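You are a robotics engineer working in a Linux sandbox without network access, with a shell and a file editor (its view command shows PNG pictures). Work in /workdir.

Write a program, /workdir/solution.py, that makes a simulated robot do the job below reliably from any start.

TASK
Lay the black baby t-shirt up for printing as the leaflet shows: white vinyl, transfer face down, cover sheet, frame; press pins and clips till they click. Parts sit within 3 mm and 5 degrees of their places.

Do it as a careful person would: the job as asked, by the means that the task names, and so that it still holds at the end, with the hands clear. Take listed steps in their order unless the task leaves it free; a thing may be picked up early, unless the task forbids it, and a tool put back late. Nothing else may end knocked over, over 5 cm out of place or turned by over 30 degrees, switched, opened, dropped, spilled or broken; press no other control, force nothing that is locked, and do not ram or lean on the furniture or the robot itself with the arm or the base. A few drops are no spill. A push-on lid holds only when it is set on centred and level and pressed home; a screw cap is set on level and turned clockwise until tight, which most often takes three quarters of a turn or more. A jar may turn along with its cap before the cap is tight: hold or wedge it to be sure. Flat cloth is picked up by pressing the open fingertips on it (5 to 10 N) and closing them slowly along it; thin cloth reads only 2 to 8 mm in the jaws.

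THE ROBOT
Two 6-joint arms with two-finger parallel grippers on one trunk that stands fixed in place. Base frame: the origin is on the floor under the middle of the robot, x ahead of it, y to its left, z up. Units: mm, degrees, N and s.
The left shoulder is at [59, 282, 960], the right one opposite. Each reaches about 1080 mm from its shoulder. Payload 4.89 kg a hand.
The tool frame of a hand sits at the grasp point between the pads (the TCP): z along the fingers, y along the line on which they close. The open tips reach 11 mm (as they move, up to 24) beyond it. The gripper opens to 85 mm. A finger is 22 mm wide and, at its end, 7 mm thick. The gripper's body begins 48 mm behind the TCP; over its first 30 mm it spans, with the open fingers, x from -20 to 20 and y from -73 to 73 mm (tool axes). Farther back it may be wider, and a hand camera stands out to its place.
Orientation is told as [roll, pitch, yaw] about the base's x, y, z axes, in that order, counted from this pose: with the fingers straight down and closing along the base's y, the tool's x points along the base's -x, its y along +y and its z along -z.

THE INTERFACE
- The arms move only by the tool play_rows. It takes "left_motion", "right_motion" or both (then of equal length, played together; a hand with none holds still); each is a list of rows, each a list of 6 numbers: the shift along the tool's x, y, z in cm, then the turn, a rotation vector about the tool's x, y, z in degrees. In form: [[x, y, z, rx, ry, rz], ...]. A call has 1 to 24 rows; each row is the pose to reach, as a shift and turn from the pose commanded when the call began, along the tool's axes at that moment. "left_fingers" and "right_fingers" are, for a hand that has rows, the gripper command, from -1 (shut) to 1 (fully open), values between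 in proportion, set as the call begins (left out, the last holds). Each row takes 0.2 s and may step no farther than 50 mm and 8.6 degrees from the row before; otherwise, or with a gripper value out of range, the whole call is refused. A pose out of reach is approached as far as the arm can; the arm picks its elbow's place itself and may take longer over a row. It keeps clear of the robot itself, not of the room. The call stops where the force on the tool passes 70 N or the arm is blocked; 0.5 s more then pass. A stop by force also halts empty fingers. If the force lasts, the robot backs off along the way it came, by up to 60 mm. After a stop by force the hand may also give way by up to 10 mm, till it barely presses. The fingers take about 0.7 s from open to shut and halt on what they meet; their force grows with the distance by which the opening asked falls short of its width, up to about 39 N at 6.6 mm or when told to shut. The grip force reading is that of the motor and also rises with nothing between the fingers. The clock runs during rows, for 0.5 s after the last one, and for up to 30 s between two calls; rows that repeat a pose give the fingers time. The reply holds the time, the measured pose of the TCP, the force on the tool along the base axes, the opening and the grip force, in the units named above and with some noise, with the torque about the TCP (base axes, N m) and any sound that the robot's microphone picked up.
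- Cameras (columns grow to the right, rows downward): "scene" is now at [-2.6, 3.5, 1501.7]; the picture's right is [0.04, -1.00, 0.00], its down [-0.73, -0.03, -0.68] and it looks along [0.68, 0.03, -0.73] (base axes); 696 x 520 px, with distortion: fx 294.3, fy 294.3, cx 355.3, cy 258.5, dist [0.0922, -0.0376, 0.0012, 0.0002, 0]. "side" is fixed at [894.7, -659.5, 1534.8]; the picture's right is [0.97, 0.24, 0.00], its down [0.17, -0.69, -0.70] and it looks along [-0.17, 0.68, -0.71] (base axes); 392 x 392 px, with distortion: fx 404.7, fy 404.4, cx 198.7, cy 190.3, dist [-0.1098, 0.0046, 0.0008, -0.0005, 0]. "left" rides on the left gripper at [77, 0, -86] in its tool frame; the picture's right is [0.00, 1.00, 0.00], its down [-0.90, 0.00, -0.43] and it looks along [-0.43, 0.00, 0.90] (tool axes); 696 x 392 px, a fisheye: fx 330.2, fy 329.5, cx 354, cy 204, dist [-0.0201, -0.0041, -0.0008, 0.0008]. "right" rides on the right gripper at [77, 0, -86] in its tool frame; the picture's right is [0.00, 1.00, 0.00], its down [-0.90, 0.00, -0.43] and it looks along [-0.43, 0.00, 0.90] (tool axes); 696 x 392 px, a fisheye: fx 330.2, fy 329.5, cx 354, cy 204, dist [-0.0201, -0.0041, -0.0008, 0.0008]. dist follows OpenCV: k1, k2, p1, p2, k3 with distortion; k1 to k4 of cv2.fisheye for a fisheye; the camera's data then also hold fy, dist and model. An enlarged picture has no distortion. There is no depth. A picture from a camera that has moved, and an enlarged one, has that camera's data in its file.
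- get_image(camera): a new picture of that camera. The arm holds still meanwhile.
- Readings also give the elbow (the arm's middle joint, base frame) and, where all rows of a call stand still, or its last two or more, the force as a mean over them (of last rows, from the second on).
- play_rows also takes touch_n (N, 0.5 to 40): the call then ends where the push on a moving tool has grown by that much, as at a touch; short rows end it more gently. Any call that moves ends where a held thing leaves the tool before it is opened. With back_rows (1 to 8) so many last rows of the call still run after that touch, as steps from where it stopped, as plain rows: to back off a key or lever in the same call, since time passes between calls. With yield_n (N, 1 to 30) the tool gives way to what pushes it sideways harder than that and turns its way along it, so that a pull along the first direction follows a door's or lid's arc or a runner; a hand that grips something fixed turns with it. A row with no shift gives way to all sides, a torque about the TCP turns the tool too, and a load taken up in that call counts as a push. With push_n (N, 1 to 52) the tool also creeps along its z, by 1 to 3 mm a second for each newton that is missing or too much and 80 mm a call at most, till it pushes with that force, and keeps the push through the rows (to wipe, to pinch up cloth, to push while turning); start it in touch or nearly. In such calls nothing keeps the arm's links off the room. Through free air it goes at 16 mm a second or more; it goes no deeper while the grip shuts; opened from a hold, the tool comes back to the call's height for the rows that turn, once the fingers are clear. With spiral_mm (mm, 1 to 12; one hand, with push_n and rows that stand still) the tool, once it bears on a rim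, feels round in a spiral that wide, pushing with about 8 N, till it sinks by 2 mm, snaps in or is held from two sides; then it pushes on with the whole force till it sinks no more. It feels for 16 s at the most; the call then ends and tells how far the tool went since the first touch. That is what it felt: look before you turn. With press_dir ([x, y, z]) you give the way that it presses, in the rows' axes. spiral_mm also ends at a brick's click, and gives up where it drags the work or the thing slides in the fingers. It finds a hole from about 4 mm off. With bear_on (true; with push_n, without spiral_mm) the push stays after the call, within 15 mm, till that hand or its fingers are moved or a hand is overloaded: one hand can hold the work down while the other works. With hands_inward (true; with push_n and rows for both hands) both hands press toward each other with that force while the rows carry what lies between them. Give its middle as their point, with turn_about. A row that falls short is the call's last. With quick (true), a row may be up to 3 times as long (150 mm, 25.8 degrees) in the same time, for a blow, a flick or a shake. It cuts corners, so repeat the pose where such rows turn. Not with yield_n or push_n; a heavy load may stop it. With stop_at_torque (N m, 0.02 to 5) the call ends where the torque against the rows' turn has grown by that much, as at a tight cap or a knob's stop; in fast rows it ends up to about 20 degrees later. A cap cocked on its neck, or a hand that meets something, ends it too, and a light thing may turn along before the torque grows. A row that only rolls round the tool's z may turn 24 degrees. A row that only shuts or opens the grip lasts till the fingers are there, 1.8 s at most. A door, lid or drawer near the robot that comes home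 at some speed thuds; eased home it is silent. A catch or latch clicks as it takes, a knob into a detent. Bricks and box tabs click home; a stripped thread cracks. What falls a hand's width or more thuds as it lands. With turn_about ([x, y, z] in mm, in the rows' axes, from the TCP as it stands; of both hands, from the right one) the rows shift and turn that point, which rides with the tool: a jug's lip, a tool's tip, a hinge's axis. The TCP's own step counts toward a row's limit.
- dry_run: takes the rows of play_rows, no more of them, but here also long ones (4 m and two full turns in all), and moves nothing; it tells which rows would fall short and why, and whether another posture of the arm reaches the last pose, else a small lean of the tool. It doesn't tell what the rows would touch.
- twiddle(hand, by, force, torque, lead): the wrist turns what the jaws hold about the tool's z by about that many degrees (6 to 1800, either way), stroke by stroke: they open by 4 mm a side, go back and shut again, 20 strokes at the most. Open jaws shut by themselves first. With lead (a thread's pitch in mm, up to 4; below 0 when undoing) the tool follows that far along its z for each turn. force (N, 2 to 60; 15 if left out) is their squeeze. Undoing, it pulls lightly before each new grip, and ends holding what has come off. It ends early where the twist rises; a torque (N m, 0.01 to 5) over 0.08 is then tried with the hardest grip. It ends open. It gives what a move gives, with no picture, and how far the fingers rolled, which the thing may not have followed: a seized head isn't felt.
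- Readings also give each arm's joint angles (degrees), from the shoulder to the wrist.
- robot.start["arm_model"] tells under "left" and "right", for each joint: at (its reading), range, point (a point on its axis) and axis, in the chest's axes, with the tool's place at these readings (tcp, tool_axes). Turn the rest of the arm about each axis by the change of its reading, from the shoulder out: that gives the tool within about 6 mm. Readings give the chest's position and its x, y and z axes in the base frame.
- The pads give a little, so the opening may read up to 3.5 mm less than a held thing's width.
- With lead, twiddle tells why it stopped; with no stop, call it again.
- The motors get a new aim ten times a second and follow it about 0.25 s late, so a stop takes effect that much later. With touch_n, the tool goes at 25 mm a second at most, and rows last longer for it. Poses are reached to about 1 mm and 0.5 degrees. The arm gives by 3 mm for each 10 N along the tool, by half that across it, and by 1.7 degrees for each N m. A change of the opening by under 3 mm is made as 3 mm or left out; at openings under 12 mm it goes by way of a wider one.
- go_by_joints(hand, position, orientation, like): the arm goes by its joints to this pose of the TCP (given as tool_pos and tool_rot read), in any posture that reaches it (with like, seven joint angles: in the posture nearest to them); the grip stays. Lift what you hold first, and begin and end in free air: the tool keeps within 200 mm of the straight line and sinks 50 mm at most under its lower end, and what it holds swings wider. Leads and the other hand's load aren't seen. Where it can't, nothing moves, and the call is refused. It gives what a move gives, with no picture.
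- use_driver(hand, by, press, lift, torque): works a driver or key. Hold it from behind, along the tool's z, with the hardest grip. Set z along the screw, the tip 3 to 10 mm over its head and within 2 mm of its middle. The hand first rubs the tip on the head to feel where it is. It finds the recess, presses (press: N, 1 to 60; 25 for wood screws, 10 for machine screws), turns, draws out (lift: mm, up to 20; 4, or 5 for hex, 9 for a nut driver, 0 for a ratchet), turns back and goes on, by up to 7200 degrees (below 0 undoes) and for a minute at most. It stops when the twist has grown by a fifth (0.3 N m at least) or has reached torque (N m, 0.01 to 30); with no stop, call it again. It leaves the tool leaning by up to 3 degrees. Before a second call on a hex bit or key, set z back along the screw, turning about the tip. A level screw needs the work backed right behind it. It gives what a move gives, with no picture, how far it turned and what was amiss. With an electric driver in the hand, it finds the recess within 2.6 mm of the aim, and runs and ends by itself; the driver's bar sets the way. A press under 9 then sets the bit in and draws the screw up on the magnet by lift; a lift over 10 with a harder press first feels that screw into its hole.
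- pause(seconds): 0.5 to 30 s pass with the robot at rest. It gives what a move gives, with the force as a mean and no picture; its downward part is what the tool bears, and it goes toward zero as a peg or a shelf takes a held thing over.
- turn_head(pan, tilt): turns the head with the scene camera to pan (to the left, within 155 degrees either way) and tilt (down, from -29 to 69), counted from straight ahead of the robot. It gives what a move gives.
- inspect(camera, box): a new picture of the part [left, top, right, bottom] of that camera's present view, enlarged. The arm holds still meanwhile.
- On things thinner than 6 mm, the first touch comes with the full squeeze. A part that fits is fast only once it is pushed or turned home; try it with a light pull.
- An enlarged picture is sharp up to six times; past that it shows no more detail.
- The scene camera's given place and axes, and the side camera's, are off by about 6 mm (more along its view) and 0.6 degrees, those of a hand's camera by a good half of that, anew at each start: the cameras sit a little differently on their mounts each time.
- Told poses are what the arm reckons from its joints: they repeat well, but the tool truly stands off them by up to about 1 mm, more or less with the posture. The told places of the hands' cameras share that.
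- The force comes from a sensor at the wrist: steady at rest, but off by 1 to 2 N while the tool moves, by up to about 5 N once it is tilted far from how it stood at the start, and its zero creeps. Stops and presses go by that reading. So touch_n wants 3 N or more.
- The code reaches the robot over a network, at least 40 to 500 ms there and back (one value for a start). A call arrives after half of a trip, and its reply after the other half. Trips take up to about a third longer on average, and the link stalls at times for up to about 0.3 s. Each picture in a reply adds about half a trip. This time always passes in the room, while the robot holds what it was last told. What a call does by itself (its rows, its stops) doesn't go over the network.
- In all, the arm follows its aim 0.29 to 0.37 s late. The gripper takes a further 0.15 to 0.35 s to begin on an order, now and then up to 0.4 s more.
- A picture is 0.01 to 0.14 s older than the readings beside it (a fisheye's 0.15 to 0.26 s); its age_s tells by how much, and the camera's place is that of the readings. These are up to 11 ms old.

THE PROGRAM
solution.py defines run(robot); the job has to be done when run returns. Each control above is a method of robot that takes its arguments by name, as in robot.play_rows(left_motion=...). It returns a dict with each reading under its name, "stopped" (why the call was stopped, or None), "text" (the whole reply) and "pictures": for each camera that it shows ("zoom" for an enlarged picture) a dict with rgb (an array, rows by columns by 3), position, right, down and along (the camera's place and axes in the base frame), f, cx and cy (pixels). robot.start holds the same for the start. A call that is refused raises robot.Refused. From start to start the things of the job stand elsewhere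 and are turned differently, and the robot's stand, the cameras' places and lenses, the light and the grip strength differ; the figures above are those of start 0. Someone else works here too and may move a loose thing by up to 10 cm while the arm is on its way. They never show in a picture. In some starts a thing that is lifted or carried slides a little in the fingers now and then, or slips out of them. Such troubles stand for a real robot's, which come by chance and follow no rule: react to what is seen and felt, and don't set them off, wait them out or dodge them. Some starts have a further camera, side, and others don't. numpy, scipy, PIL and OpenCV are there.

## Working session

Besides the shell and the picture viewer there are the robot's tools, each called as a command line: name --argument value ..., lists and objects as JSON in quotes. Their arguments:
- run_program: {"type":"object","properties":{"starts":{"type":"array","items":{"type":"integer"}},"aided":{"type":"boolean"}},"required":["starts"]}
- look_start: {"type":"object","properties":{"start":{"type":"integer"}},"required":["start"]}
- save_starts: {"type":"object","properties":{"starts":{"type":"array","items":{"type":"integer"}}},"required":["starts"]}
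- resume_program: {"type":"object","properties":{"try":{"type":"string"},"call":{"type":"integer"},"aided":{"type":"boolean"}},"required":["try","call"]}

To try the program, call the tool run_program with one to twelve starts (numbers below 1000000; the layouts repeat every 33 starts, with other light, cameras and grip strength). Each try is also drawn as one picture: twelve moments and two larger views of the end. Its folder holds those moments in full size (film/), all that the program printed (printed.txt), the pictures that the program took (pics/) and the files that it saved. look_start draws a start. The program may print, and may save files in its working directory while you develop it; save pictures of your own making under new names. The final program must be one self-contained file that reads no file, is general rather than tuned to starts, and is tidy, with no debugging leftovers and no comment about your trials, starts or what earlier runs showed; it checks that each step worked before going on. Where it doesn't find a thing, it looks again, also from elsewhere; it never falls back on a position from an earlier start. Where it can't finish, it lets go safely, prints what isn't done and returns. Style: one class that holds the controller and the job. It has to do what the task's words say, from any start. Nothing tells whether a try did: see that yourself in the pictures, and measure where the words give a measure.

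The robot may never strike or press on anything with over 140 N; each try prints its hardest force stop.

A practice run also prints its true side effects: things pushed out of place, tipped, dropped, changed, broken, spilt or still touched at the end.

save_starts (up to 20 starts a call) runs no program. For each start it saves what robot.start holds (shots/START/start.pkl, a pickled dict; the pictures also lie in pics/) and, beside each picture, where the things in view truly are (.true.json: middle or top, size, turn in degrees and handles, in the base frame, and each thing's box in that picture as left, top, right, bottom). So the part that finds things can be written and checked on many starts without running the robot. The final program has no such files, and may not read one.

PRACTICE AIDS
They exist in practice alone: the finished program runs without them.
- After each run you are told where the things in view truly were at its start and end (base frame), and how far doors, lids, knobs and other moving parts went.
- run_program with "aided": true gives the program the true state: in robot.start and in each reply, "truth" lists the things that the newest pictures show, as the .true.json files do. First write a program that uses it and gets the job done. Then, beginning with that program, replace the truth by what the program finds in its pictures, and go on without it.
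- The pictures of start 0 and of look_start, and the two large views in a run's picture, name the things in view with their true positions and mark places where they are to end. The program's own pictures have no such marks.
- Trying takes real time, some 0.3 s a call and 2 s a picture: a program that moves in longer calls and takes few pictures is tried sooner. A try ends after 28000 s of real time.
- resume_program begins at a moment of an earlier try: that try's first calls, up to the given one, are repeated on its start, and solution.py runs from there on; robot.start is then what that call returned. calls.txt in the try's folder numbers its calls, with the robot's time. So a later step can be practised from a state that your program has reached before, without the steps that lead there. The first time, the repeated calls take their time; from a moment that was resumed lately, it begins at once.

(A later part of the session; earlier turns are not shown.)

```bash
cd /workdir && cat src/00_head.py src/10_math.py src/20_body.py
```

```text
"""Lay a baby t-shirt up on its printing platen, step by step as the leaflet shows.

Lengths are in mm and angles in degrees; a pose is a 4 x 4 matrix. The platen's own frame lies on
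its top face midway between the two pin holes, with y toward the collar end. Each flat part's frame
lies on its underside, so that it coincides with the platen's in plan once the part is laid.
"""
import collections
import functools
import itertools
import re

import cv2
import numpy as np
from scipy.spatial import cKDTree
from scipy.spatial.transform import Rotation


class LayUp:
    """Controller and job."""

    # ---- The robot.
    HANDS = ("left", "right")
    SIDE = {"left": 1, "right": -1}
    DOWN = np.diag([-1.0, 1.0, -1.0, 1.0])
    LENS = np.array([[0, -0.9026, -0.4305, 77], [1, 0, 0, 0], [0, -0.4305, 0.9026, -86], [0, 0, 0, 1]])
    SHOULDER = (60.0, 420.0, 960.0)
    UPPER_ARM, FOREARM, WRIST_ASIDE, WRIST_AHEAD, WRIST_TO_TCP = 425.0, 392.0, 134.0, 100.0, 242.0
    STRETCH_LIMIT, ROLL_LIMIT = 811.0, 168.0

    # ---- The workplace: boxes (x0, x1, y0, y1, z0, z1) about the middle of the work table's top.
    TABLE_HEIGHT = 720.0
    TABLE_FROM_PLATEN = (0.0, 108.0, 0.0, 90.0)
    TABLE_HALF = (300.0, 349.0)
    CUPBOARD = [(-305, 320, 347, 1100, 147, 186), (-295, 320, 358, 1100, -720, 150)]
    NEIGHBOURS = [(5, 135, 385, 500, 180, 214), (165, 260, 405, 535, 180, 410),
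                  (-85, 320, -1100, -349, -30, 22), (-20, 230, -620, -408, 20, 140),
                  (305, 400, -1100, 1100, -720, 900)]
    LEAFLET = dict(foot=166.0, y=(-322.0, 102.0), lean=20.0, length=310.0)

    # ---- The platen and the parts.
    PLATEN_HEIGHT = 22.0
    PLATEN = (-102, 102, -70, 106)
    PIN_HOLES = ((-73.0, 0.0), (73.0, 0.0))
    POSTS = ((-92.0, -43.0), (92.0, -43.0), (-92.0, 43.0), (92.0, 43.0))
    POST_TOP, PIN_TOP = 36.0, 36.0
    PIN_LENGTH, PIN_STUB = 47.0, 11.0
    CLIP_RADIUS, CLIP_HEIGHT = 8.0, 18.0
    # plates: (x0, x1, y0, y1); holes: (x, y, r); tabs: (x, y, turn, width, gauge, top); seat: over the platen.
    FLAT = {
        "pad": dict(plates=((-62, 62, -57, 93), (26, 52, 93, 106)), thick=4.0, holes=(),
                    tabs=((39, 104.5, 0, 26, 3.0, 23.5),), seat=0.0),
        "shirt": dict(plates=((-62, 62, -56.5, 93.5), (-84, 84, -15.5, 15.5), (-18, 18, 93.5, 114)), thick=2.5,
                      holes=((-73, 0, 4.5), (73, 0, 4.5)), tabs=((0, 112.5, 0, 36, 3.0, 30),), seat=7.5),
        "vinyl": dict(plates=((-83, 83, -48, 48), (-59, -31, -68, -48)), thick=0.8,
                      holes=((-73, 0, 4.6), (73, 0, 4.6)), tabs=((-45, -67.4, 0, 28, 1.2, 19),), seat=20.0),
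        "transfer": dict(plates=((-83, 83, -48, 48), (-14, 14, -68, -48)), thick=0.8,
                         holes=((-73, 0, 4.6), (73, 0, 4.6)), tabs=((0, -67.4, 0, 28, 1.2, 19),), seat=21.0),
        "cover": dict(plates=((-83, 83, -48, 48), (31, 59, -68, -48)), thick=0.8,
                      holes=((-73, 0, 4.6), (73, 0, 4.6)), tabs=((45, -67.4, 0, 28, 1.2, 19),), seat=22.0),
        "frame": dict(plates=((-101, -80, -52, 52), (80, 101, -52, 52), (-80, 80, -52, -36), (-80, 80, 36, 52)),
                      thick=2.0, holes=tuple((x, y, 3.4) for x, y in POSTS),
                      tabs=((-99.5, 0, 90, 30, 3.0, 23), (99.5, 0, 90, 30, 3.0, 23)), seat=23.0),
    }
    PAD_SQUASH = 0.165  # by this share the soft pad shortens between the fingers
    CLOTH = (-56, 56, -50, 79, 0, 12)
    PARTS = ("pad", "pin 1", "pin 2", "shirt", "vinyl", "transfer", "cover", "frame",
             "clip 1", "clip 2", "clip 3", "clip 4")
    # Round parts, as (height, radius) from the lower end.
    ROUND = {"pin": ((0, 4), (11, 4), (11, 6.5), (16, 6.5), (16, 4), (43.5, 4), (47, 1.7)),
             "clip": ((0, 8), (16.3, 8), (18, 6.4))}
    PIN_PATCHES = ((-1, (-29, 29, -9, 9)), (0, (-25, 25, -6, 6)), (1, (-23, 23, -3.5, 3.5)))
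    BLOCK, BLOCK_HOLES = (-40, 40, -18, 18, 0, 14), ((-22.0, 0, 4.7), (22.0, 0, 4.7))
    CLIP_SEAT = 27.0
    HOVER, DRAG_STEP = 50.0, 90.0
    SEARCH = ((0, 0), (1.3, 0), (-1.3, 0), (0, 1.3), (0, -1.3), (2, 2), (-2, 2), (-2, -2), (2, -2))
    # A hold: the tool's pose in the thing's frame, the opening to come with and the width held.
    Hold = collections.namedtuple("Hold", "cost hand grip opening width")
    # A move: "lay" a part in its place, "shift" it on the table or "drag" it; out clears the platen first.
    Move = collections.namedtuple("Move", "how hold goal out")
    # Tones are log(red / green), log(blue / green) and log brightness; COLOURS are less the table's.
    WOOD = (0.25, -0.42, 4.8)
    COLOURS = {"table": (0.0, 0.0, 0.0), "shade": (0.02, 0.0, -0.5), "red": (0.72, -0.04, -0.45),
               "shirt": (-0.17, 0.33, -1.25), "platen": (-0.18, 0.35, -0.5), "vinyl": (-0.33, 0.42, 0.15),
               "transfer": (-0.16, 0.29, 0.42), "cover": (0.23, -0.2, -0.48), "frame": (-0.68, 0.8, -0.6)}

    class Setback(Exception):
        """A step went wrong and may be tried again."""

    class Astray(Setback):
        """A setback after which the parts have to be sought anew."""

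    def __init__(self, robot):
        self.robot = robot
        self.state = dict(robot.start)
        self.lenses = {hand: {key: robot.start["pictures"][hand][key] for key in ("f", "cx", "cy")}
                       for hand in self.HANDS}
        self.lens_error = {hand: np.eye(4) for hand in (*self.HANDS, "scene")}
        self.wood = {}
        self.platen = {}
        self.table = None
        self.furniture = None
        self.things = {}
        self.laid = []
        self.held = None
        self.heard = ""
        self.failed = []

    # ------------------------------------------------------------------ poses

    @staticmethod
    def pose(shift=(0, 0, 0), turn=(0, 0, 0)):
        """The pose with this position and rotation vector."""
        result = np.eye(4)
        result[:3, :3] = cv2.Rodrigues(np.radians(np.asarray(turn, float)))[0]
        result[:3, 3] = shift
        return result

    @classmethod
    def level(cls, x, y, z, yaw=0.0):
        return cls.pose((x, y, z), (0, 0, yaw))

    @staticmethod
    def apply(pose, points):
        return np.asarray(points, float) @ pose[:3, :3].T + pose[:3, 3]

    @staticmethod
    def shifted(pose, shift):
        """The pose moved along the base axes."""
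        result = pose.copy()
        result[:3, 3] += shift
        return result

    @classmethod
    def raised(cls, pose, height):
        return cls.shifted(pose, (0, 0, height))

    @staticmethod
    def twist(pose):
        """Position and rotation vector of a pose, as six numbers."""
        return np.r_[pose[:3, 3], Rotation.from_matrix(pose[:3, :3]).as_rotvec(degrees=True)]

    @staticmethod
    def yaw_of(pose):
        return np.degrees(np.arctan2(pose[1, 0] - pose[0, 1], pose[0, 0] + pose[1, 1]))

    @staticmethod
    def tilt_of(pose):
        return np.degrees(np.arccos(np.clip(pose[2, 2], -1, 1)))

    @classmethod
    def tool_pose(cls, tips, yaw, lean=0.0, roll=0.0, opening=0.0):
        """The tool pose with the fingertips at a point; lean > 0 lifts the camera's side."""
        result = cls.level(*tips, yaw) @ cls.pose(turn=(roll, lean, 0)) @ cls.DOWN
        return result @ cls.pose((0, 0, -cls.tip_reach(opening)))

    @staticmethod
    def tip_reach(opening):
        """How far the fingertips stand beyond the TCP."""
        return np.sqrt(57.5 ** 2 - (opening / 2 - 5.7) ** 2) - 33.0

    @classmethod
    def blend(cls, start, end, long_way=False, step=12.0):
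        """Poses from start (left out) to end; the yaw and the lean within it change evenly."""
        parts = []
        for pose in (start, end):
            upright = pose @ cls.DOWN
            yaw = cls.yaw_of(upright)
            parts.append((yaw, cls.twist(cls.level(0, 0, 0, -yaw) @ upright)[3:]))
        (yaw, lean), (end_yaw, end_lean) = parts
        turn = (end_yaw - yaw + 180) % 360 - 180
        if long_way:
            turn -= 360 * np.sign(turn)
        shift = end[:3, 3] - start[:3, 3]
        angle = abs(turn) + np.linalg.norm(end_lean - lean)
        count = int(max(1, np.ceil(np.linalg.norm(shift) / step), np.ceil(angle * 3 / step)))
        share = np.arange(1, count + 1)[:, None] / count
        turns = (Rotation.from_rotvec((yaw + turn * share) * [0, 0, 1], degrees=True)
                 * Rotation.from_rotvec(lean + (end_lean - lean) * share, degrees=True))
        poses = np.tile(np.eye(4), (count, 1, 1))
        poses[:, :3, :3] = turns.as_matrix() @ cls.DOWN[:3, :3]
        poses[:, :3, 3] = start[:3, 3] + shift * share
        return poses

    # ------------------------------------------------------------------ the robot's body and the room

    def arm(self, hand, poses):
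        """The arm's posture at tool poses: its spare stretch, its wrist's roll and bend, and its joints' places."""
        side = self.SIDE[hand]
        base = np.multiply(self.SHOULDER, (1, side, 1))
        along = poses[:, :3, 2]
        wrist = poses[:, :3, 3] - self.WRIST_TO_TCP * along
        to_wrist = wrist - base
        spread = np.maximum(np.hypot(to_wrist[:, 0], to_wrist[:, 1]), self.WRIST_ASIDE)
        pan = np.arctan2(to_wrist[:, 1], to_wrist[:, 0]) + side * np.arcsin(self.WRIST_ASIDE / spread)
        out = np.stack([np.cos(pan), np.sin(pan), 0 * pan], 1)
        across = np.cross([0, 0, 1.0], out)
        ahead = np.cross(along, across)
        bend = np.linalg.norm(ahead, axis=1)
        ahead /= np.maximum(bend, 1e-9)[:, None]
        knuckle = wrist - self.WRIST_AHEAD * ahead
        far, high = np.sum((knuckle - base) * out, 1), knuckle[:, 2] - base[2]
        stretch = np.hypot(far, high)
        cosine = (self.UPPER_ARM ** 2 + stretch ** 2 - self.FOREARM ** 2) / (2 * self.UPPER_ARM * stretch)
        rise = np.arctan2(high, far) + np.arccos(np.clip(cosine, -1, 1))
        elbow = base + self.UPPER_ARM * (np.cos(rise)[:, None] * out + np.sin(rise)[:, None] * [0, 0, 1])
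        roll = np.degrees(np.arctan2(-np.sum(poses[:, :3, 1] * ahead, 1), -np.sum(poses[:, :3, 0] * ahead, 1)))
        return self.STRETCH_LIMIT - stretch, roll, bend, (base, elbow, knuckle, wrist, -side * across)

    def links(self, hand, poses):
        """Balls (x, y, z, r) along the arm's links at tool poses."""
        base, elbow, knuckle, wrist, inward = self.arm(hand, poses)[3]
        along = poses[:, :3, 2]
        links = [((base + elbow) / 2 + 138 * inward, elbow + 138 * inward, 3, 58),
                 (elbow + 138 * inward, elbow - 10 * inward, 3, 62),
                 (elbow + 7 * inward, knuckle - 127 * inward, 11, 62),
                 (knuckle - 147 * inward, knuckle - 90 * inward, 3, 62),
                 (knuckle - 90 * inward, knuckle, 3, 50),
                 (knuckle, wrist + 0.1 * (wrist - knuckle), 4, 48),
                 (wrist - 20 * along, wrist + 90 * along, 5, 45)]
        return np.stack([np.c_[a + (b - a) * share, np.full(len(a), radius)]
                         for a, b, count, radius in links for share in np.linspace(0, 1, count)], 1)

    def reach(self, hand, poses):
        """Spare stretch at each pose; below 0 where the arm can't take it."""
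        spare, roll, bend, _ = self.arm(hand, np.asarray(poses))
        return np.where((np.abs(roll) > self.ROLL_LIMIT) | (bend < 0.4) | (spare > 560), -100.0, spare)

    @classmethod
    @functools.cache
    def gripper(cls, opening):
        """Balls (x, y, z, r) that fill the gripper, in the tool frame."""
        half, tip = opening / 2, cls.tip_reach(opening)
        crank = np.array([57 + 5 * opening / 85, -65 - 24 * opening / 85])
        balls = []
        for s in (-1, 1):
            balls += [(x, s * (half + y), tip - 1, 1) for x in (-10, 0, 10) for y in (1, 6.5)]
            balls += [(x, s * (half + 3.8), tip - z, 3.8) for x in (-7.4, 0, 7.4) for z in range(4, 38, 5)]
            balls += [(x, s * (half + 8), tip - z, 4.5) for x in (-4, 4) for z in range(11, 40, 7)]
            balls += [(x, s * (half + y), tip - z, 8) for x in (-7, 7) for y, z in ((8, 44), (17, 48))]
            for share in np.linspace(0, 1, 5):
                y, z = np.array([half + 25.5, tip - 51]) * (1 - share) + crank * share
                balls += [(x, s * y, z, 8.5) for x in (-8, 8)]
                y, z = np.array([half + 7.5, tip - 54]) * (1 - share) + np.array([13, -72]) * share
                balls += [(x, s * y, z, 7.5) for x in (-12.5, 0, 12.5)]
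            balls += [(0, s * 20, -72, 23), (0, s * 45, -78, 12)]
        balls += [(0, 0, z, 39) for z in (-98, -116, -134)]
        balls += [(81, 0, -94, 22), (58, 0, -108, 9)]
        balls += [(-40, y, z, 15) for y in (-6, 6) for z in (-80, -98)]
        return np.array(balls, float)

    @staticmethod
    def solids(pose, boxes, rounding=0.0):
        """Rows of (turn 9, middle 3, half size 3, rounding in plan) for boxes given in a pose's frame."""
        boxes = np.asarray(boxes, float).reshape(-1, 3, 2)
        middles = boxes.mean(2) @ pose[:3, :3].T + pose[:3, 3]
        turns = np.tile(pose[:3, :3].ravel(), (len(boxes), 1))
        return np.c_[turns, middles, np.ptp(boxes, axis=2) / 2, np.full(len(boxes), rounding)]

    @classmethod
    def rod(cls, pose, x, y, radius, bottom, top):
        return cls.solids(pose, [(x - radius, x + radius, y - radius, y + radius, bottom, top)], radius)

    @staticmethod
    def gaps(balls, solids):
        """Distance from each ball (any leading shape) to the nearest solid."""
        flat = balls.reshape(-1, 4)
        nearest = np.full(len(flat), 200.0)
        low, high = flat[:, :3].min(0) - 100, flat[:, :3].max(0) + 100
        for row in solids:
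            turn, middle, half, rounding = row[:9].reshape(3, 3), row[9:12], row[12:15], row[15]
            extent = np.abs(turn) @ half
            if np.any(middle + extent < low) or np.any(middle - extent > high):
                continue
            q = np.abs((flat[:, :3] - middle) @ turn) - half
            qx, qy = q[:, 0] + rounding, q[:, 1] + rounding
            plan = np.hypot(np.maximum(qx, 0), np.maximum(qy, 0)) + np.minimum(np.maximum(qx, qy), 0) - rounding
            gap = np.hypot(np.maximum(plan, 0), np.maximum(q[:, 2], 0)) + np.minimum(np.maximum(plan, q[:, 2]), 0)
            nearest = np.minimum(nearest, gap - flat[:, 3])
        return nearest.reshape(balls.shape[:-1])

    @staticmethod
    def carried(poses, balls):
        """Balls given in the tool frame, at each of the poses."""
        points = np.einsum("nij,kj->nki", poses[:, :3, :3], balls[:, :3]) + poses[:, None, :3, 3]
        return np.dstack([points, np.tile(balls[:, 3], (len(poses), 1))])

    def set_table(self, table):
        """Places the furniture round the work table."""
        self.table = table
        leaf = self.LEAFLET
        foot = table @ self.pose((leaf["foot"], 0, 0), (0, leaf["lean"], 0))
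        self.furniture = np.vstack([self.solids(table, self.CUPBOARD + self.NEIGHBOURS),
                                    self.solids(foot, [(0, 150, *leaf["y"], 0, leaf["length"])])])

    @staticmethod
    def kind(name):
        return name.split()[0]

    def shape(self, name, pose):
        """The solids of one thing. A pin's or clip's frame has z along it, from its lower end."""
        kind = self.kind(name)
        if kind == "pin":
            return np.vstack([self.rod(pose, 0, 0, 4, 0, self.PIN_LENGTH),
                              self.rod(pose, 0, 0, 6.5, self.PIN_STUB, self.PIN_STUB + 5)])
        if kind == "clip":
            return self.rod(pose, 0, 0, self.CLIP_RADIUS, 0, self.CLIP_HEIGHT)
        if kind == "block":
            return self.solids(pose, [self.BLOCK])
        if kind == "platen":
            return np.vstack([self.solids(pose, [(*self.PLATEN, -self.PLATEN_HEIGHT, 0)])]
                             + [self.rod(pose, x, y, 4.5, 0, self.POST_TOP) for x, y in self.POSTS])
        part = self.FLAT[kind]
        rows = [self.solids(pose, [(*plate, 0, part["thick"]) for plate in part["plates"]]
                            + [self.CLOTH] * (kind == "shirt"))]
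        for x, y, turn, width, gauge, top in part["tabs"]:
            rows.append(self.solids(pose @ self.level(x, y, 0, turn),
                                    [(-width / 2, width / 2, -gauge / 2, gauge / 2, 0, top)]))
        return np.vstack(rows)

    def clutter(self, *without):
        """The solids of everything on the table but the named things."""
        rows = [self.shape(name, pose) for name, pose in self.things.items() if name not in without]
        return np.vstack(rows + [np.zeros((0, 16))])

    def filling(self, name, step=10.0):
        """Small balls over the faces of a thing, in its own frame."""
        balls = []
        for row in self.shape(name, np.eye(4)):
            half, rounding = row[12:15], row[15]
            inner = half - [rounding, rounding, min(rounding, half[2])]
            grid = np.meshgrid(*[np.linspace(-h, h, int(np.ceil(2 * h / step)) + 1) for h in inner])
            points = np.stack(grid, -1).reshape(-1, 3) @ row[:9].reshape(3, 3).T + row[9:12]
            balls.append(np.c_[points, np.full(len(points), rounding)])
        return np.vstack(balls)

    def room(self, hand, poses, opening, clutter=None, load=None):
        """Least gap at each pose between arm, gripper or load and the room; below 0 if out of reach."""
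        poses = np.asarray(poses)
        result = np.where(self.reach(hand, poses) < 0, -100.0, 100.0)
        able = result > 0
        if self.furniture is None or not able.any():
            return result
        hand_balls = self.gripper(opening)
        balls = self.carried(poses[able], hand_balls if load is None else np.vstack([hand_balls, load]))
        links = self.links(hand, poses[able])
        top = self.table[2, 3]
        bulky = np.flatnonzero(hand_balls[:, 3] > 5)
        least = [self.gaps(balls, self.furniture).min(1) - 2,
                 self.gaps(links, self.furniture).min(1) - 6,
                 (links[..., 2] - links[..., 3]).min(1) - top - 70,
                 (balls[:, bulky, 2] - balls[:, bulky, 3]).min(1) - top - 4]
        if clutter is not None:
            least.append(self.gaps(balls, clutter).min(1))
        result[able] = np.min(least, axis=0)
        return result
```

```bash
cd /workdir && cat src/30_move.py src/40_see.py
```

```text
    # ------------------------------------------------------------------ moving

    def tool(self, hand):
        """The measured pose of a hand."""
        result = np.eye(4)
        result[:3, :3] = Rotation.from_euler("xyz", self.state[hand + "_tool_rot"], degrees=True).as_matrix()
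        result[:3, 3] = self.state[hand + "_tool_pos"]
        return result @ self.DOWN

    def opening(self, hand):
        return max(self.state[hand + "_width"], 0.0)

    def force(self, hand):
        return np.array(self.state[hand + "_wrist_force"])

    def note(self, reply):
        self.state.update(reply)
        self.heard += " " + reply["text"]
        return reply

    def rows(self, hand, poses, opening=None, **options):
        """One call through these poses; returns why it stopped, if it did."""
        back = np.linalg.inv(self.tool(hand))
        rows = [(self.twist(back @ pose) * [0.1, 0.1, 0.1, 1, 1, 1]).tolist() for pose in poses]
        options[hand + "_motion"] = rows
        if opening is not None:
            options[hand + "_fingers"] = float(np.clip(opening / 42.5 - 1, -1, 1))
        stopped = self.note(self.robot.play_rows(**options))["stopped"]
        if self.held and self.held["hand"] == hand and not self.gripping(self.held["hold"]):
            name, self.held = self.held["name"], None
            raise self.Astray(f"the {name} left the fingers")
        return stopped

    def set_fingers(self, hand, opening):
        self.rows(hand, [self.tool(hand)], opening)
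        return self.opening(hand)

    def follow(self, hand, path, opening=None):
        """Runs along a finely stepped path, easing in and out; returns why it stopped, if it did."""
        pieces = np.array_split(np.asarray(path), int(np.ceil(len(path) / 36)))
        for piece in pieces:
            count = len(piece)
            picks = sorted({0, count - 1, max(count - 2, 0), *range(0, count, 2)})
            stopped = self.rows(hand, [piece[i] for i in picks] + [piece[-1]] * 2, opening)
            opening = None
            if stopped:
                return stopped
        return None

    def line(self, hand, goal, opening=None, step=12.0):
        return self.follow(hand, self.blend(self.tool(hand), goal, step=step), opening)

    def settle(self, hand, goal, within=0.5):
        """Comes to a nearby pose and corrects what the joints' friction leaves over."""
        for _ in range(4):
            error = self.twist(np.linalg.inv(self.tool(hand)) @ goal)
            aside = np.linalg.norm((goal[:3, 3] - self.tool(hand)[:3, 3]) * [1, 1, 0.5])
            if aside < within and np.linalg.norm(error[3:]) < 0.7 * within:
                return None
            stopped = self.line(hand, goal, step=6.0)
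            if stopped:
                return stopped
            within *= 1.2
        return None

    def feel(self, hand, goal, force=4.0, step=1.5):
        """Creeps toward a pose till something is touched; returns why it stopped, if it did."""
        path = self.blend(self.tool(hand), goal, step=step)
        for piece in np.array_split(path, int(np.ceil(len(path) / 22))):
            stopped = self.rows(hand, list(piece) + [piece[-1]], touch_n=force)
            if stopped:
                return stopped
        return None

    def wiggle(self, hand, goal, force):
        """Creeps down to a pose in small circles, to get past an edge; returns why it stopped, if it did."""
        drop = self.tool(hand)[2, 3] - goal[2, 3]
        turns = np.arange(1, 24) * np.pi / 4
        heights = np.maximum(drop - 0.3 * np.arange(1, 24), 0)
        path = [self.shifted(goal, (1.4 * np.cos(turn), 1.4 * np.sin(turn), height)) for turn, height in zip(turns, heights)]
        return self.rows(hand, path + [self.raised(goal, heights[-1])], touch_n=force)

    def load(self, name, pose):
        """Balls that fill a thing at a pose in the tool frame."""
        balls = self.filling(name, 25.0)
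        return np.c_[self.apply(pose, balls[:, :3]), balls[:, 3]]

    def route(self, hand, start, goal, opening, load=None, without=()):
        """A free path between two poses that are clear of the table's things, or None."""
        bulk = (opening, self.clutter(*without), load)
        if self.room(hand, [goal], *bulk)[0] < 0:
            return None
        path = self.open_route(hand, start, goal, bulk)
        if path is None:
            first, last = self.gate(hand, start, bulk), self.gate(hand, goal, bulk)
            path = self.open_route(hand, first, last, bulk)
            if path is not None:
                path = np.concatenate([self.blend(start, first), path, self.blend(last, goal)])
        return path

    def gate(self, hand, pose, bulk):
        """The roomiest pose that a short, straight move from a pose reaches."""
        shifts = np.array([(0, 0, 0), (0, 0, 50)] + [(far * np.cos(angle), far * np.sin(angle), up) for far in (50, 110)
                                                      for angle in np.radians(range(0, 360, 45)) for up in (0, 40)])
        ways = [self.shifted(pose, share * shift) for shift in shifts for share in np.linspace(0, 1, 7)]
        gaps = self.room(hand, ways, *bulk).reshape(len(shifts), -1)
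        merits = np.minimum(gaps[:, -1], 35) - 0.03 * np.linalg.norm(shifts, axis=1)
        return self.shifted(pose, shifts[np.where(gaps.min(1) > min(gaps[0, 0] - 1, 6), merits, -np.inf).argmax()])

    def open_route(self, hand, start, goal, bulk):
        """The first of some plain paths that leaves the hand and its load enough room, or None."""
        def placed(position, turned):
            result = turned.copy()
            result[:3, 3] = position
            return result

        ends = self.room(hand, [start, goal], *bulk)
        here, there = start[:3, 3], goal[:3, 3]
        high = max(here[2], there[2])
        middle = (here + there) / 2
        centre = middle if self.table is None else self.apply(self.table, (-130, 40 * self.SIDE[hand], 0))
        hubs = [(*middle[:2], high), (*centre[:2], high), (*centre[:2], high + 70),
                (*((centre + middle) / 2)[:2], high + 30), (600, 200 * self.SIDE[hand], 1040)]
        plans = [[], [placed(there, start)], [placed(here, goal)]]
        plans += [[placed((*here[:2], z), start), placed((*there[:2], z), goal)] for z in (high, high + 35)]
        plans += [[placed(hub, start), placed(hub, goal)] for hub in hubs]
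        for hub in hubs[1:] if bulk[2] is None else ():
            plans.append([placed(hub, self.tool_pose(hub, self.yaw_of(pose @ self.DOWN))) for pose in (start, goal)])
        best = (min(6.0, ends.min() - 1.5), None)
        for stops, long_way in itertools.product(plans, (False, True)):
            poses = [start, *stops, goal]
            turns = [abs((self.yaw_of(b @ self.DOWN) - self.yaw_of(a @ self.DOWN) + 180) % 360 - 180)
                     for a, b in zip(poses, poses[1:])]
            path = np.concatenate([self.blend(a, b, long_way and i == np.argmax(turns))
                                   for i, (a, b) in enumerate(zip(poses, poses[1:]))])
            spare, roll, _, _ = self.arm(hand, path)
            if np.abs(np.diff(np.r_[self.arm(hand, start[None])[1], roll])).max() > 90 or spare.min() < -3:
                continue
            gap = self.room(hand, path, *bulk)
            astray = np.cumprod(gap <= -100).astype(bool) & (ends[0] <= -100)
            least = gap[~astray].min(initial=100)
            if least > max(best[0], -20):
                best = (least + 1, path)
                if least > min(14.0, ends.min() - 1.5):
                    break
        return best[1]

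    def travel(self, hand, goal, opening=None):
        """Takes a hand through free air to a pose, with the other out of its way."""
        if goal[0, 3] > 480:
            self.park(self.HANDS[1 - self.HANDS.index(hand)])
        load = self.load(self.held["name"], self.held["pose"]) if self.held and self.held["hand"] == hand else None
        for _ in range(3):
            path = self.route(hand, self.tool(hand), goal, max(self.opening(hand), opening or 0.0), load)
            if path is None:
                raise self.Setback(f"there is no free way for the {hand} hand")
            if self.follow(hand, path, opening):
                raise self.Setback(f"the {hand} hand was stopped on its way")
            if np.linalg.norm(self.tool(hand)[:3, 3] - goal[:3, 3]) < 4:
                return
        raise self.Setback(f"the {hand} hand does not get to its place")

    def rise(self, hand, height):
        """Lifts a hand straight up."""
        goal = self.raised(self.tool(hand), height)
        if self.line(hand, goal):
            self.line(hand, goal)

    def park(self, hand):
        rest = self.tool_pose((420, 400 * self.SIDE[hand], 1040), 0)
        if np.linalg.norm(self.tool(hand)[:3, 3] - rest[:3, 3]) > 20:
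            self.travel(hand, rest)

    # ------------------------------------------------------------------ pictures

    def picture(self, hand, points=None):
        """An enlarged picture from a hand's camera that takes in these points, or its whole view."""
        box = [0, 0, 696, 392]
        if points is not None:
            lens = self.lenses[hand]
            rays = self.apply(np.linalg.inv(self.tool(hand) @ self.LENS @ self.lens_error[hand]), points)
            aside = np.maximum(np.hypot(rays[:, 0], rays[:, 1]), 1e-6)
            pixels = rays[:, :2] * (lens["f"] * np.arctan2(aside, rays[:, 2]) / aside)[:, None]
            pixels += [lens["cx"], lens["cy"]]
            middle = np.clip((pixels.min(0) + pixels.max(0)) / 2, [60, 20], [636, 372])
            half = max(np.abs(pixels - middle).max(), 58)
            wide = min(half, 250)
            middle[0] = np.clip(middle[0], wide, 696 - wide)
            high = min(half, middle[1], 392 - middle[1])
            box = [int(v) for v in (*(middle - [wide, high]), *(middle + [wide, high]))]
        view = self.enlarged(hand, box)
        told = view["told"]
        told[:3, 3] = self.tool(hand)[:3, 3] + told[:3, :3] @ self.LENS[:3, :3].T @ self.LENS[:3, 3]
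        view["fingers"] = self.finger_mask(view, self.tool(hand), self.opening(hand))
        return view

    def enlarged(self, camera, box):
        shot = self.robot.inspect(camera=camera, box=box)["pictures"]["zoom"]
        told = self.pose(shot["position"])
        told[:3, :3] = Rotation.from_matrix(np.array([shot["right"], shot["down"], shot["along"]]).T).as_matrix()
        return dict(hand=camera, told=told, f=shot["f"], centre=np.array([shot["cx"], shot["cy"]]),
                    tones=self.tones(shot["rgb"]), fingers=np.zeros(shot["rgb"].shape[:2], np.uint8))

    @staticmethod
    def tones(rgb):
        logs = np.log(cv2.GaussianBlur(np.asarray(rgb, np.float32), (0, 0), 0.8) + 4)
        return np.dstack([logs[..., 0] - logs[..., 1], logs[..., 2] - logs[..., 1], logs.mean(2)])

    def camera(self, view):
        return view["told"] @ self.lens_error[view["hand"]]

    def project(self, view, points, camera=None):
        """Pixels and depths of points."""
        camera = self.camera(view) if camera is None else camera
        rays = (points - camera[:3, 3]) @ camera[:3, :3]
        depth = np.maximum(rays[..., 2], 1.0)
        return rays[..., :2] / depth[..., None] * view["f"] + view["centre"], depth

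    def sample(self, view, points):
        """Tones at a 2-D array of points, and which of them the picture shows."""
        pixels = self.project(view, points)[0].astype(np.float32)
        size = np.array(view["tones"].shape[1::-1])
        inside = np.all((pixels > 2) & (pixels < size - 3), axis=-1)
        pixels = np.clip(pixels, -9, 2000)
        tones = cv2.remap(view["tones"], pixels[..., 0], pixels[..., 1], cv2.INTER_LINEAR)
        hidden = cv2.remap(view["fingers"], pixels[..., 0], pixels[..., 1], cv2.INTER_NEAREST)
        return tones, inside & (hidden == 0)

    def finger_mask(self, view, tool, opening):
        """Where the hand's own gripper covers the picture."""
        mask = np.zeros(view["tones"].shape[:2], np.uint8)
        balls = self.gripper(opening)
        balls = balls[(balls[:, 0] < 50) & (balls[:, 2] > -100)]
        camera = self.camera(view)
        ring = np.linspace(0, 2 * np.pi, 12, endpoint=False)
        for centre, radius in zip(self.apply(tool, balls[:, :3]), balls[:, 3] + 1.8):
            ray = (centre - camera[:3, 3]) / np.linalg.norm(centre - camera[:3, 3])
            first = np.cross(ray, camera[:3, 0])
            first /= np.linalg.norm(first)
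            rim = centre + radius * (np.outer(np.cos(ring), first) + np.outer(np.sin(ring), np.cross(ray, first)))
            cv2.fillConvexPoly(mask, np.clip(self.project(view, rim)[0], -9000, 9000).astype(np.int32), 1)
        return mask

    @staticmethod
    def screened(eye, points, solids):
        """Which points lie behind one of the solids, seen from the eye."""
        solids = np.reshape(solids, (-1, 16))
        turns, half = solids[:, :9].reshape(-1, 3, 3), solids[:, None, 12:15]
        start = (eye - solids[:, None, 9:12]) @ turns
        way = (points - eye) @ turns + 1e-9
        near, far = (-half - start) / way, (half - start) / way
        enter, leave = np.minimum(near, far).max(2), np.maximum(near, far).min(2)
        return np.any((enter < leave - 0.002) & (enter < 0.99) & (leave > 0), axis=0)

    @staticmethod
    def shadowed(eye, grid, solids):
        """The same for a level grid of points."""
        mask = np.zeros(grid.shape[:2], np.uint8)
        origin, step = grid[0, 0], grid[0, 1, 0] - grid[0, 0, 0]
        for row in solids:
            corners = (list(itertools.product((-1, 1), repeat=3)) * row[12:15]) @ row[:9].reshape(3, 3).T + row[9:12]
            if corners[:, 2].max() > origin[2] - 2 and corners[:, 2].min() < eye[2]:
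                drop = eye[2] - np.clip(corners[:, 2:], origin[2], eye[2] - 10)
                cast = eye[:2] + (corners[:, :2] - eye[:2]) * (eye[2] - origin[2]) / drop
                cv2.fillConvexPoly(mask, cv2.convexHull(np.round((cast - origin[:2]) / step).astype(np.int32)), 1)
        return mask > 0

    def plan_view(self, views, middle, half, step, screens=()):
        """The pictures redrawn from above on a level plane: points, tones and what is seen."""
        xs, ys = (np.arange(-int(h / step), int(h / step) + 1) * step for h in np.broadcast_to(half, 2))
        grid = np.dstack([*np.meshgrid(xs, ys), np.zeros((len(ys), len(xs)))]) + middle
        tones = np.zeros(grid.shape, np.float32)
        best = np.zeros(grid.shape[:2])
        for view in views:
            colours, seen = self.sample(view, grid)
            eye = self.camera(view)[:3, 3]
            seen &= ~self.shadowed(eye, grid, screens)
            worth = seen * view["f"] / np.linalg.norm(grid - eye, axis=2) ** 3
            better = worth > best
            tones[better] = (colours - self.wood_tone(view))[better]
            best = np.maximum(best, worth)
        return grid, tones, best > 0

    def wood_tone(self, view):
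        """The table's tone in a picture, which stands for its light and colour cast."""
        if "wood" not in view:
            tones = view["tones"][::6, ::6].reshape(-1, 3)
            known = self.wood.get(view["hand"])
            view["wood"] = (self.commonest(tones, self.WOOD, (0.2, 0.12, 0.08, 0.05)) if known is None
                            else self.commonest(tones, known, (0.1, 0.05, 0.05)))
        return view["wood"]

    @staticmethod
    def commonest(tones, tone, widths):
        """The commonest tone whose hue lies near a given one."""
        for width in widths:
            near = np.linalg.norm(tones[:, :2] - tone[:2], axis=1) < width
            if near.mean() > 0.03:
                tone = np.r_[np.median(tones[near, :2], axis=0), np.percentile(tones[near, 2], 60)]
        return np.array(tone)

    def coloured(self, tones, *names):
        """Where the nearest of the known colours is one of those named."""
        known = np.array(list(self.COLOURS.values()), np.float32)
        distance = np.sum(((tones[..., None, :] - known) * np.float32([1, 1, 0.35])) ** 2, axis=-1)
        return np.isin(distance.argmin(-1), [list(self.COLOURS).index(name) for name in names])

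    def match(self, grid, evidence, patches, yaws):
        """The level pose at which patches (weight, box), drawn in turn, agree best with the evidence."""
        step = grid[0, 1, 0] - grid[0, 0, 0]
        corners = [np.array([(x0, y0), (x1, y0), (x1, y1), (x0, y1)], float) for _, (x0, x1, y0, y1) in patches]
        pad = int(np.linalg.norm(np.vstack(corners), axis=1).max() / step) + 2
        padded = np.pad(evidence.astype(np.float32), pad)
        best = (-np.inf, None)
        for yaw in yaws:
            stencil = np.zeros((2 * pad + 1, 2 * pad + 1), np.float32)
            turn = self.level(0, 0, 0, yaw)[:2, :2]
            for (weight, _), points in zip(patches, corners):
                cv2.fillConvexPoly(stencil, np.round((points @ turn.T / step + pad) * 16).astype(np.int32),
                                   weight, shift=4)
            _, score, _, (column, row) = cv2.minMaxLoc(cv2.matchTemplate(padded, stencil, cv2.TM_CCORR))
            score /= np.abs(stencil).sum()
            if score > best[0]:
                best = (score, self.level(*grid[row, column], yaw))
        return best

    @staticmethod
    @functools.cache
    def rim(plates, holes, step):
        """Points (x, y, outward x, outward y) on the outline of joined plates and their holes."""
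        points = []
        for x0, x1, y0, y1 in plates:
            xs = np.linspace(x0 + 1.2, x1 - 1.2, int((x1 - x0) / step) + 1)
            ys = np.linspace(y0 + 1.2, y1 - 1.2, int((y1 - y0) / step) + 1)
            points += [(x, y, 0, out) for x in xs for y, out in ((y0, -1), (y1, 1))]
            points += [(x, y, out, 0) for y in ys for x, out in ((x0, -1), (x1, 1))]
        points = [(x, y, nx, ny) for x, y, nx, ny in points
                  if not any(x0 < x + nx < x1 and y0 < y + ny < y1 for x0, x1, y0, y1 in plates)]
        ring = np.linspace(0, 2 * np.pi, 20, endpoint=False)
        points += [(x + r * np.cos(a), y + r * np.sin(a), -np.cos(a), -np.sin(a)) for x, y, r in holes for a in ring]
        return np.array(points, float)

    @classmethod
    def plate_edges(cls, eye, plates, holes, bottom, top, step=2.5):
        """Rows (point, outward, along) on the outline that plates show to an eye."""
        x, y, nx, ny = cls.rim(tuple(plates), tuple(holes), step).T
        facing = (eye[0] - x) * nx + (eye[1] - y) * ny > 0
        return np.c_[x, y, np.where(facing, bottom, top), nx, ny, 0 * x, -ny, nx, 0 * x]

    @classmethod
    def tab_edges(cls, eye, tab):
        """The same for the upright of a tab."""
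        x, y, turn, width, gauge, top = tab
        frame = cls.level(x, y, 0, turn)
        own_eye = cls.apply(np.linalg.inv(frame), eye)
        back = -np.sign(own_eye[1]) * gauge / 2
        rows = [(at, back, top, 0, 0, 1, 1, 0, 0) for at in np.arange(1 - width / 2, width / 2, 2)]
        rows += [(s * width / 2, back if s * own_eye[0] > width / 2 else -back, z, s, 0, 0, 0, 0, 1)
                 for s in (-1, 1) for z in np.arange(7, top, 2)]
        rows = np.array(rows).reshape(-1, 3, 3) @ frame[:3, :3].T
        return rows.reshape(-1, 9) + np.r_[frame[:3, 3], np.zeros(6)]

    @staticmethod
    def turned_edges(eye, profile):
        """The same for a round part with a profile of (height, radius)."""
        up = np.array([0, 0, 1.0])
        sight = eye - up * profile[-1][0] / 2
        sight /= np.linalg.norm(sight)
        side = np.cross(up, sight) / np.hypot(*sight[:2])
        rows = []
        for (z0, r0), (z1, r1) in zip(profile, profile[1:]):
            count = int((z1 - z0) * np.hypot(*sight[:2]))
            for share, s in itertools.product((np.arange(count) + 0.5) / max(count, 1), (-1, 1)):
                along = s * (r1 - r0) * side + (z1 - z0) * up
                rows.append(np.r_[s * (r0 + share * (r1 - r0)) * side + (z0 + share * (z1 - z0)) * up,
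                                  s * side, along / np.linalg.norm(along)])
        for (z, radius), end in ((profile[0], -1), (profile[-1], 1)):
            for angle in np.linspace(0.3, np.pi - 0.3, int(2.5 * radius)):
                radial = np.cos(angle) * side - np.sign(end * sight[2]) * np.sin(angle) * np.cross(side, up)
                along = np.cross(up, radial)
                outward = np.cross(sight, along)
                outward *= np.sign(outward @ (radial + end * up)) / np.linalg.norm(outward)
                rows.append(np.r_[radius * radial + z * up, outward, along])
        return np.array(rows)

    @staticmethod
    def collar_edges(eye, profile):
        """The same for the near half of each step in such a profile."""
        toward = np.arctan2(eye[1], eye[0]) + np.linspace(-1.2, 1.2, 15)
        ring = np.c_[np.cos(toward), np.sin(toward), 0 * toward]
        return np.vstack([np.c_[max(r0, r1) * ring + (0, 0, z0), np.tile((0, 0, np.sign(r0 - r1)), (len(ring), 1)),
                                np.cross((0, 0, 1), ring)]
                          for (z0, r0), (z1, r1) in zip(profile, profile[1:]) if z0 == z1])

    def outline(self, name, eye):
        """The edges by which a thing's pose is measured, seen from an eye in the thing's frame."""
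        kind = self.kind(name)
        if kind in self.ROUND:
            return self.turned_edges(eye, self.ROUND[kind])
        if kind == "platen":
            return np.vstack([self.plate_edges(eye, [self.PLATEN], [], -12.0, 0.0, 4.0),
                              self.plate_edges(eye, [], [(x, y, 4.0) for x, y in self.PIN_HOLES], 0.0, 0.0)])
        if kind == "block":
            return np.vstack([self.plate_edges(eye, [self.BLOCK[:4]], [], *self.BLOCK[4:]),
                              self.plate_edges(eye, [], self.BLOCK_HOLES, self.BLOCK[5], self.BLOCK[5])])
        part = self.FLAT[kind]
        edges = np.vstack([self.plate_edges(eye, part["plates"], part["holes"], 0.0, part["thick"])]
                          + [self.tab_edges(eye, tab) for tab in part["tabs"]])
        if kind == "pad" and self.held and self.held["name"] == name:
            across = self.held["hold"].grip[:3, 1]
            edges[:, :3] -= self.PAD_SQUASH * np.outer((edges[:, :3] - (*part["tabs"][0][:2], 0)) @ across, across)
        return edges

    def trace(self, view, name, pose, window, screens):
        """Seeks each edge point along its normal: own points, pixels found, their normals and strengths."""
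        eye = self.camera(view)[:3, 3]
        edges = self.outline(name, self.apply(np.linalg.inv(pose), eye))
        own = edges[:, :3]
        points = self.apply(pose, own)
        outward, along = edges[:, 3:6] @ pose[:3, :3].T, edges[:, 6:] @ pose[:3, :3].T
        pixel = np.median(np.linalg.norm(points - eye, axis=1)) / view["f"]
        step = max(0.6 * pixel, window / 30)
        offsets = np.arange(-int(window / step) - 3, int(window / step) + 4) * step
        strip = points[:, None] + offsets[None, :, None] * outward[:, None]
        samples = [self.sample(view, strip + side * along[:, None]) for side in (-0.5, 0, 0.5)]
        tones = np.mean([tones for tones, _ in samples], axis=0)
        tones *= [1, 1, 0 if self.kind(name) in self.ROUND else 0.5]
        seen = samples[1][1].all(1) & ~self.screened(eye, points, screens)
        if self.kind(name) in self.FLAT:
            seen &= ~self.screened(eye, points, self.shape(name, pose)[len(self.FLAT[name]["plates"]):])
        slope = np.linalg.norm(tones[:, 3:] + tones[:, 2:-1] - tones[:, 1:-2] - tones[:, :-3], axis=2) / 2
        places = offsets[1:-2] + step / 2
        peak = (slope[:, 1:-1] >= slope[:, :-2]) & (slope[:, 1:-1] >= slope[:, 2:])
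        worth = peak * np.sqrt(slope[:, 1:-1]) * np.exp(-0.7 * (places[1:-1] / window) ** 2)
        index, each = worth.argmax(1) + 1, np.arange(len(own))
        before, strength, after = slope[each, index - 1], slope[each, index], slope[each, index + 1]
        fine = np.clip(0.5 * (after - before) / np.maximum(2 * strength - before - after, 1e-6), -0.5, 0.5)
        found = points + (places[index] + fine * step)[:, None] * outward
        pixels = self.project(view, found)[0]
        tangent = self.project(view, found + along)[0] - pixels
        normals = tangent[:, ::-1] * [1, -1] / np.maximum(np.linalg.norm(tangent, axis=1), 1e-9)[:, None]
        strength = np.clip((strength - 0.02) / 0.04, 0, 1) * peak.any(1)
        return own[seen], pixels[seen], normals[seen], strength[seen]

    def fit(self, views, name, pose, doubt, windows=(5, 3, 1.5, 1), screens=(), calibrate=False):
        """Fits a thing's edges to pictures, from a pose with this doubt about each of its six freedoms.

        Returns the pose and the share of the edges in view that lie where it puts them. With
        calibrate, the error of the camera's mount is fitted too.
        """
        hand = views[0]["hand"]
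        doubt = np.r_[doubt, [4, 4, 5, 0.4, 0.4, 0.4] if calibrate else []]
        first, change = pose, np.zeros(len(doubt))
        if calibrate:
            change[6:] = self.twist(self.lens_error[hand])
        share = 0.0
        for window in windows:
            traces = [self.trace(view, name, pose, window, screens) for view in views]
            strength = np.concatenate([trace[3] for trace in traces])
            if strength.sum() < 12:
                return pose, 0.0

            def misfit(values):
                placed, errors = first @ self.pose(values[:3], values[3:6]), []
                for view, (own, pixels, normals, _) in zip(views, traces):
                    camera = view["told"] @ self.pose(values[6:9], values[9:]) if calibrate else None
                    at, depth = self.project(view, self.apply(placed, own), camera)
                    errors.append(np.sum((at - pixels) * normals, axis=1) * depth / view["f"])
                return np.concatenate(errors)

            errors = misfit(change)
            slopes = np.stack([(misfit(change + 0.01 * unit) - errors) / 0.01 for unit in np.eye(len(doubt))], 1)
            move = np.zeros(len(doubt))
            for scale in np.geomspace(window / 2, max(window / 8, 0.2), 8):
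                weight = strength / (1 + ((errors + slopes @ move) / scale) ** 2) ** 2
                normal = slopes.T @ (slopes * weight[:, None]) + np.diag(doubt ** -2.0)
                move = np.linalg.solve(normal, -slopes.T @ (weight * errors) - change / doubt ** 2)
            change += move
            pose = first @ self.pose(change[:3], change[3:6])
            if calibrate:
                self.lens_error[hand] = self.pose(change[6:9], change[9:])
            pixel = max(np.linalg.norm(self.camera(v)[:3, 3] - pose[:3, 3]) / v["f"] for v in views)
            share = float(np.mean((np.abs(misfit(change)) < max(0.5, 0.8 * pixel)) & (strength > 0.3)))
        return pose, share
```

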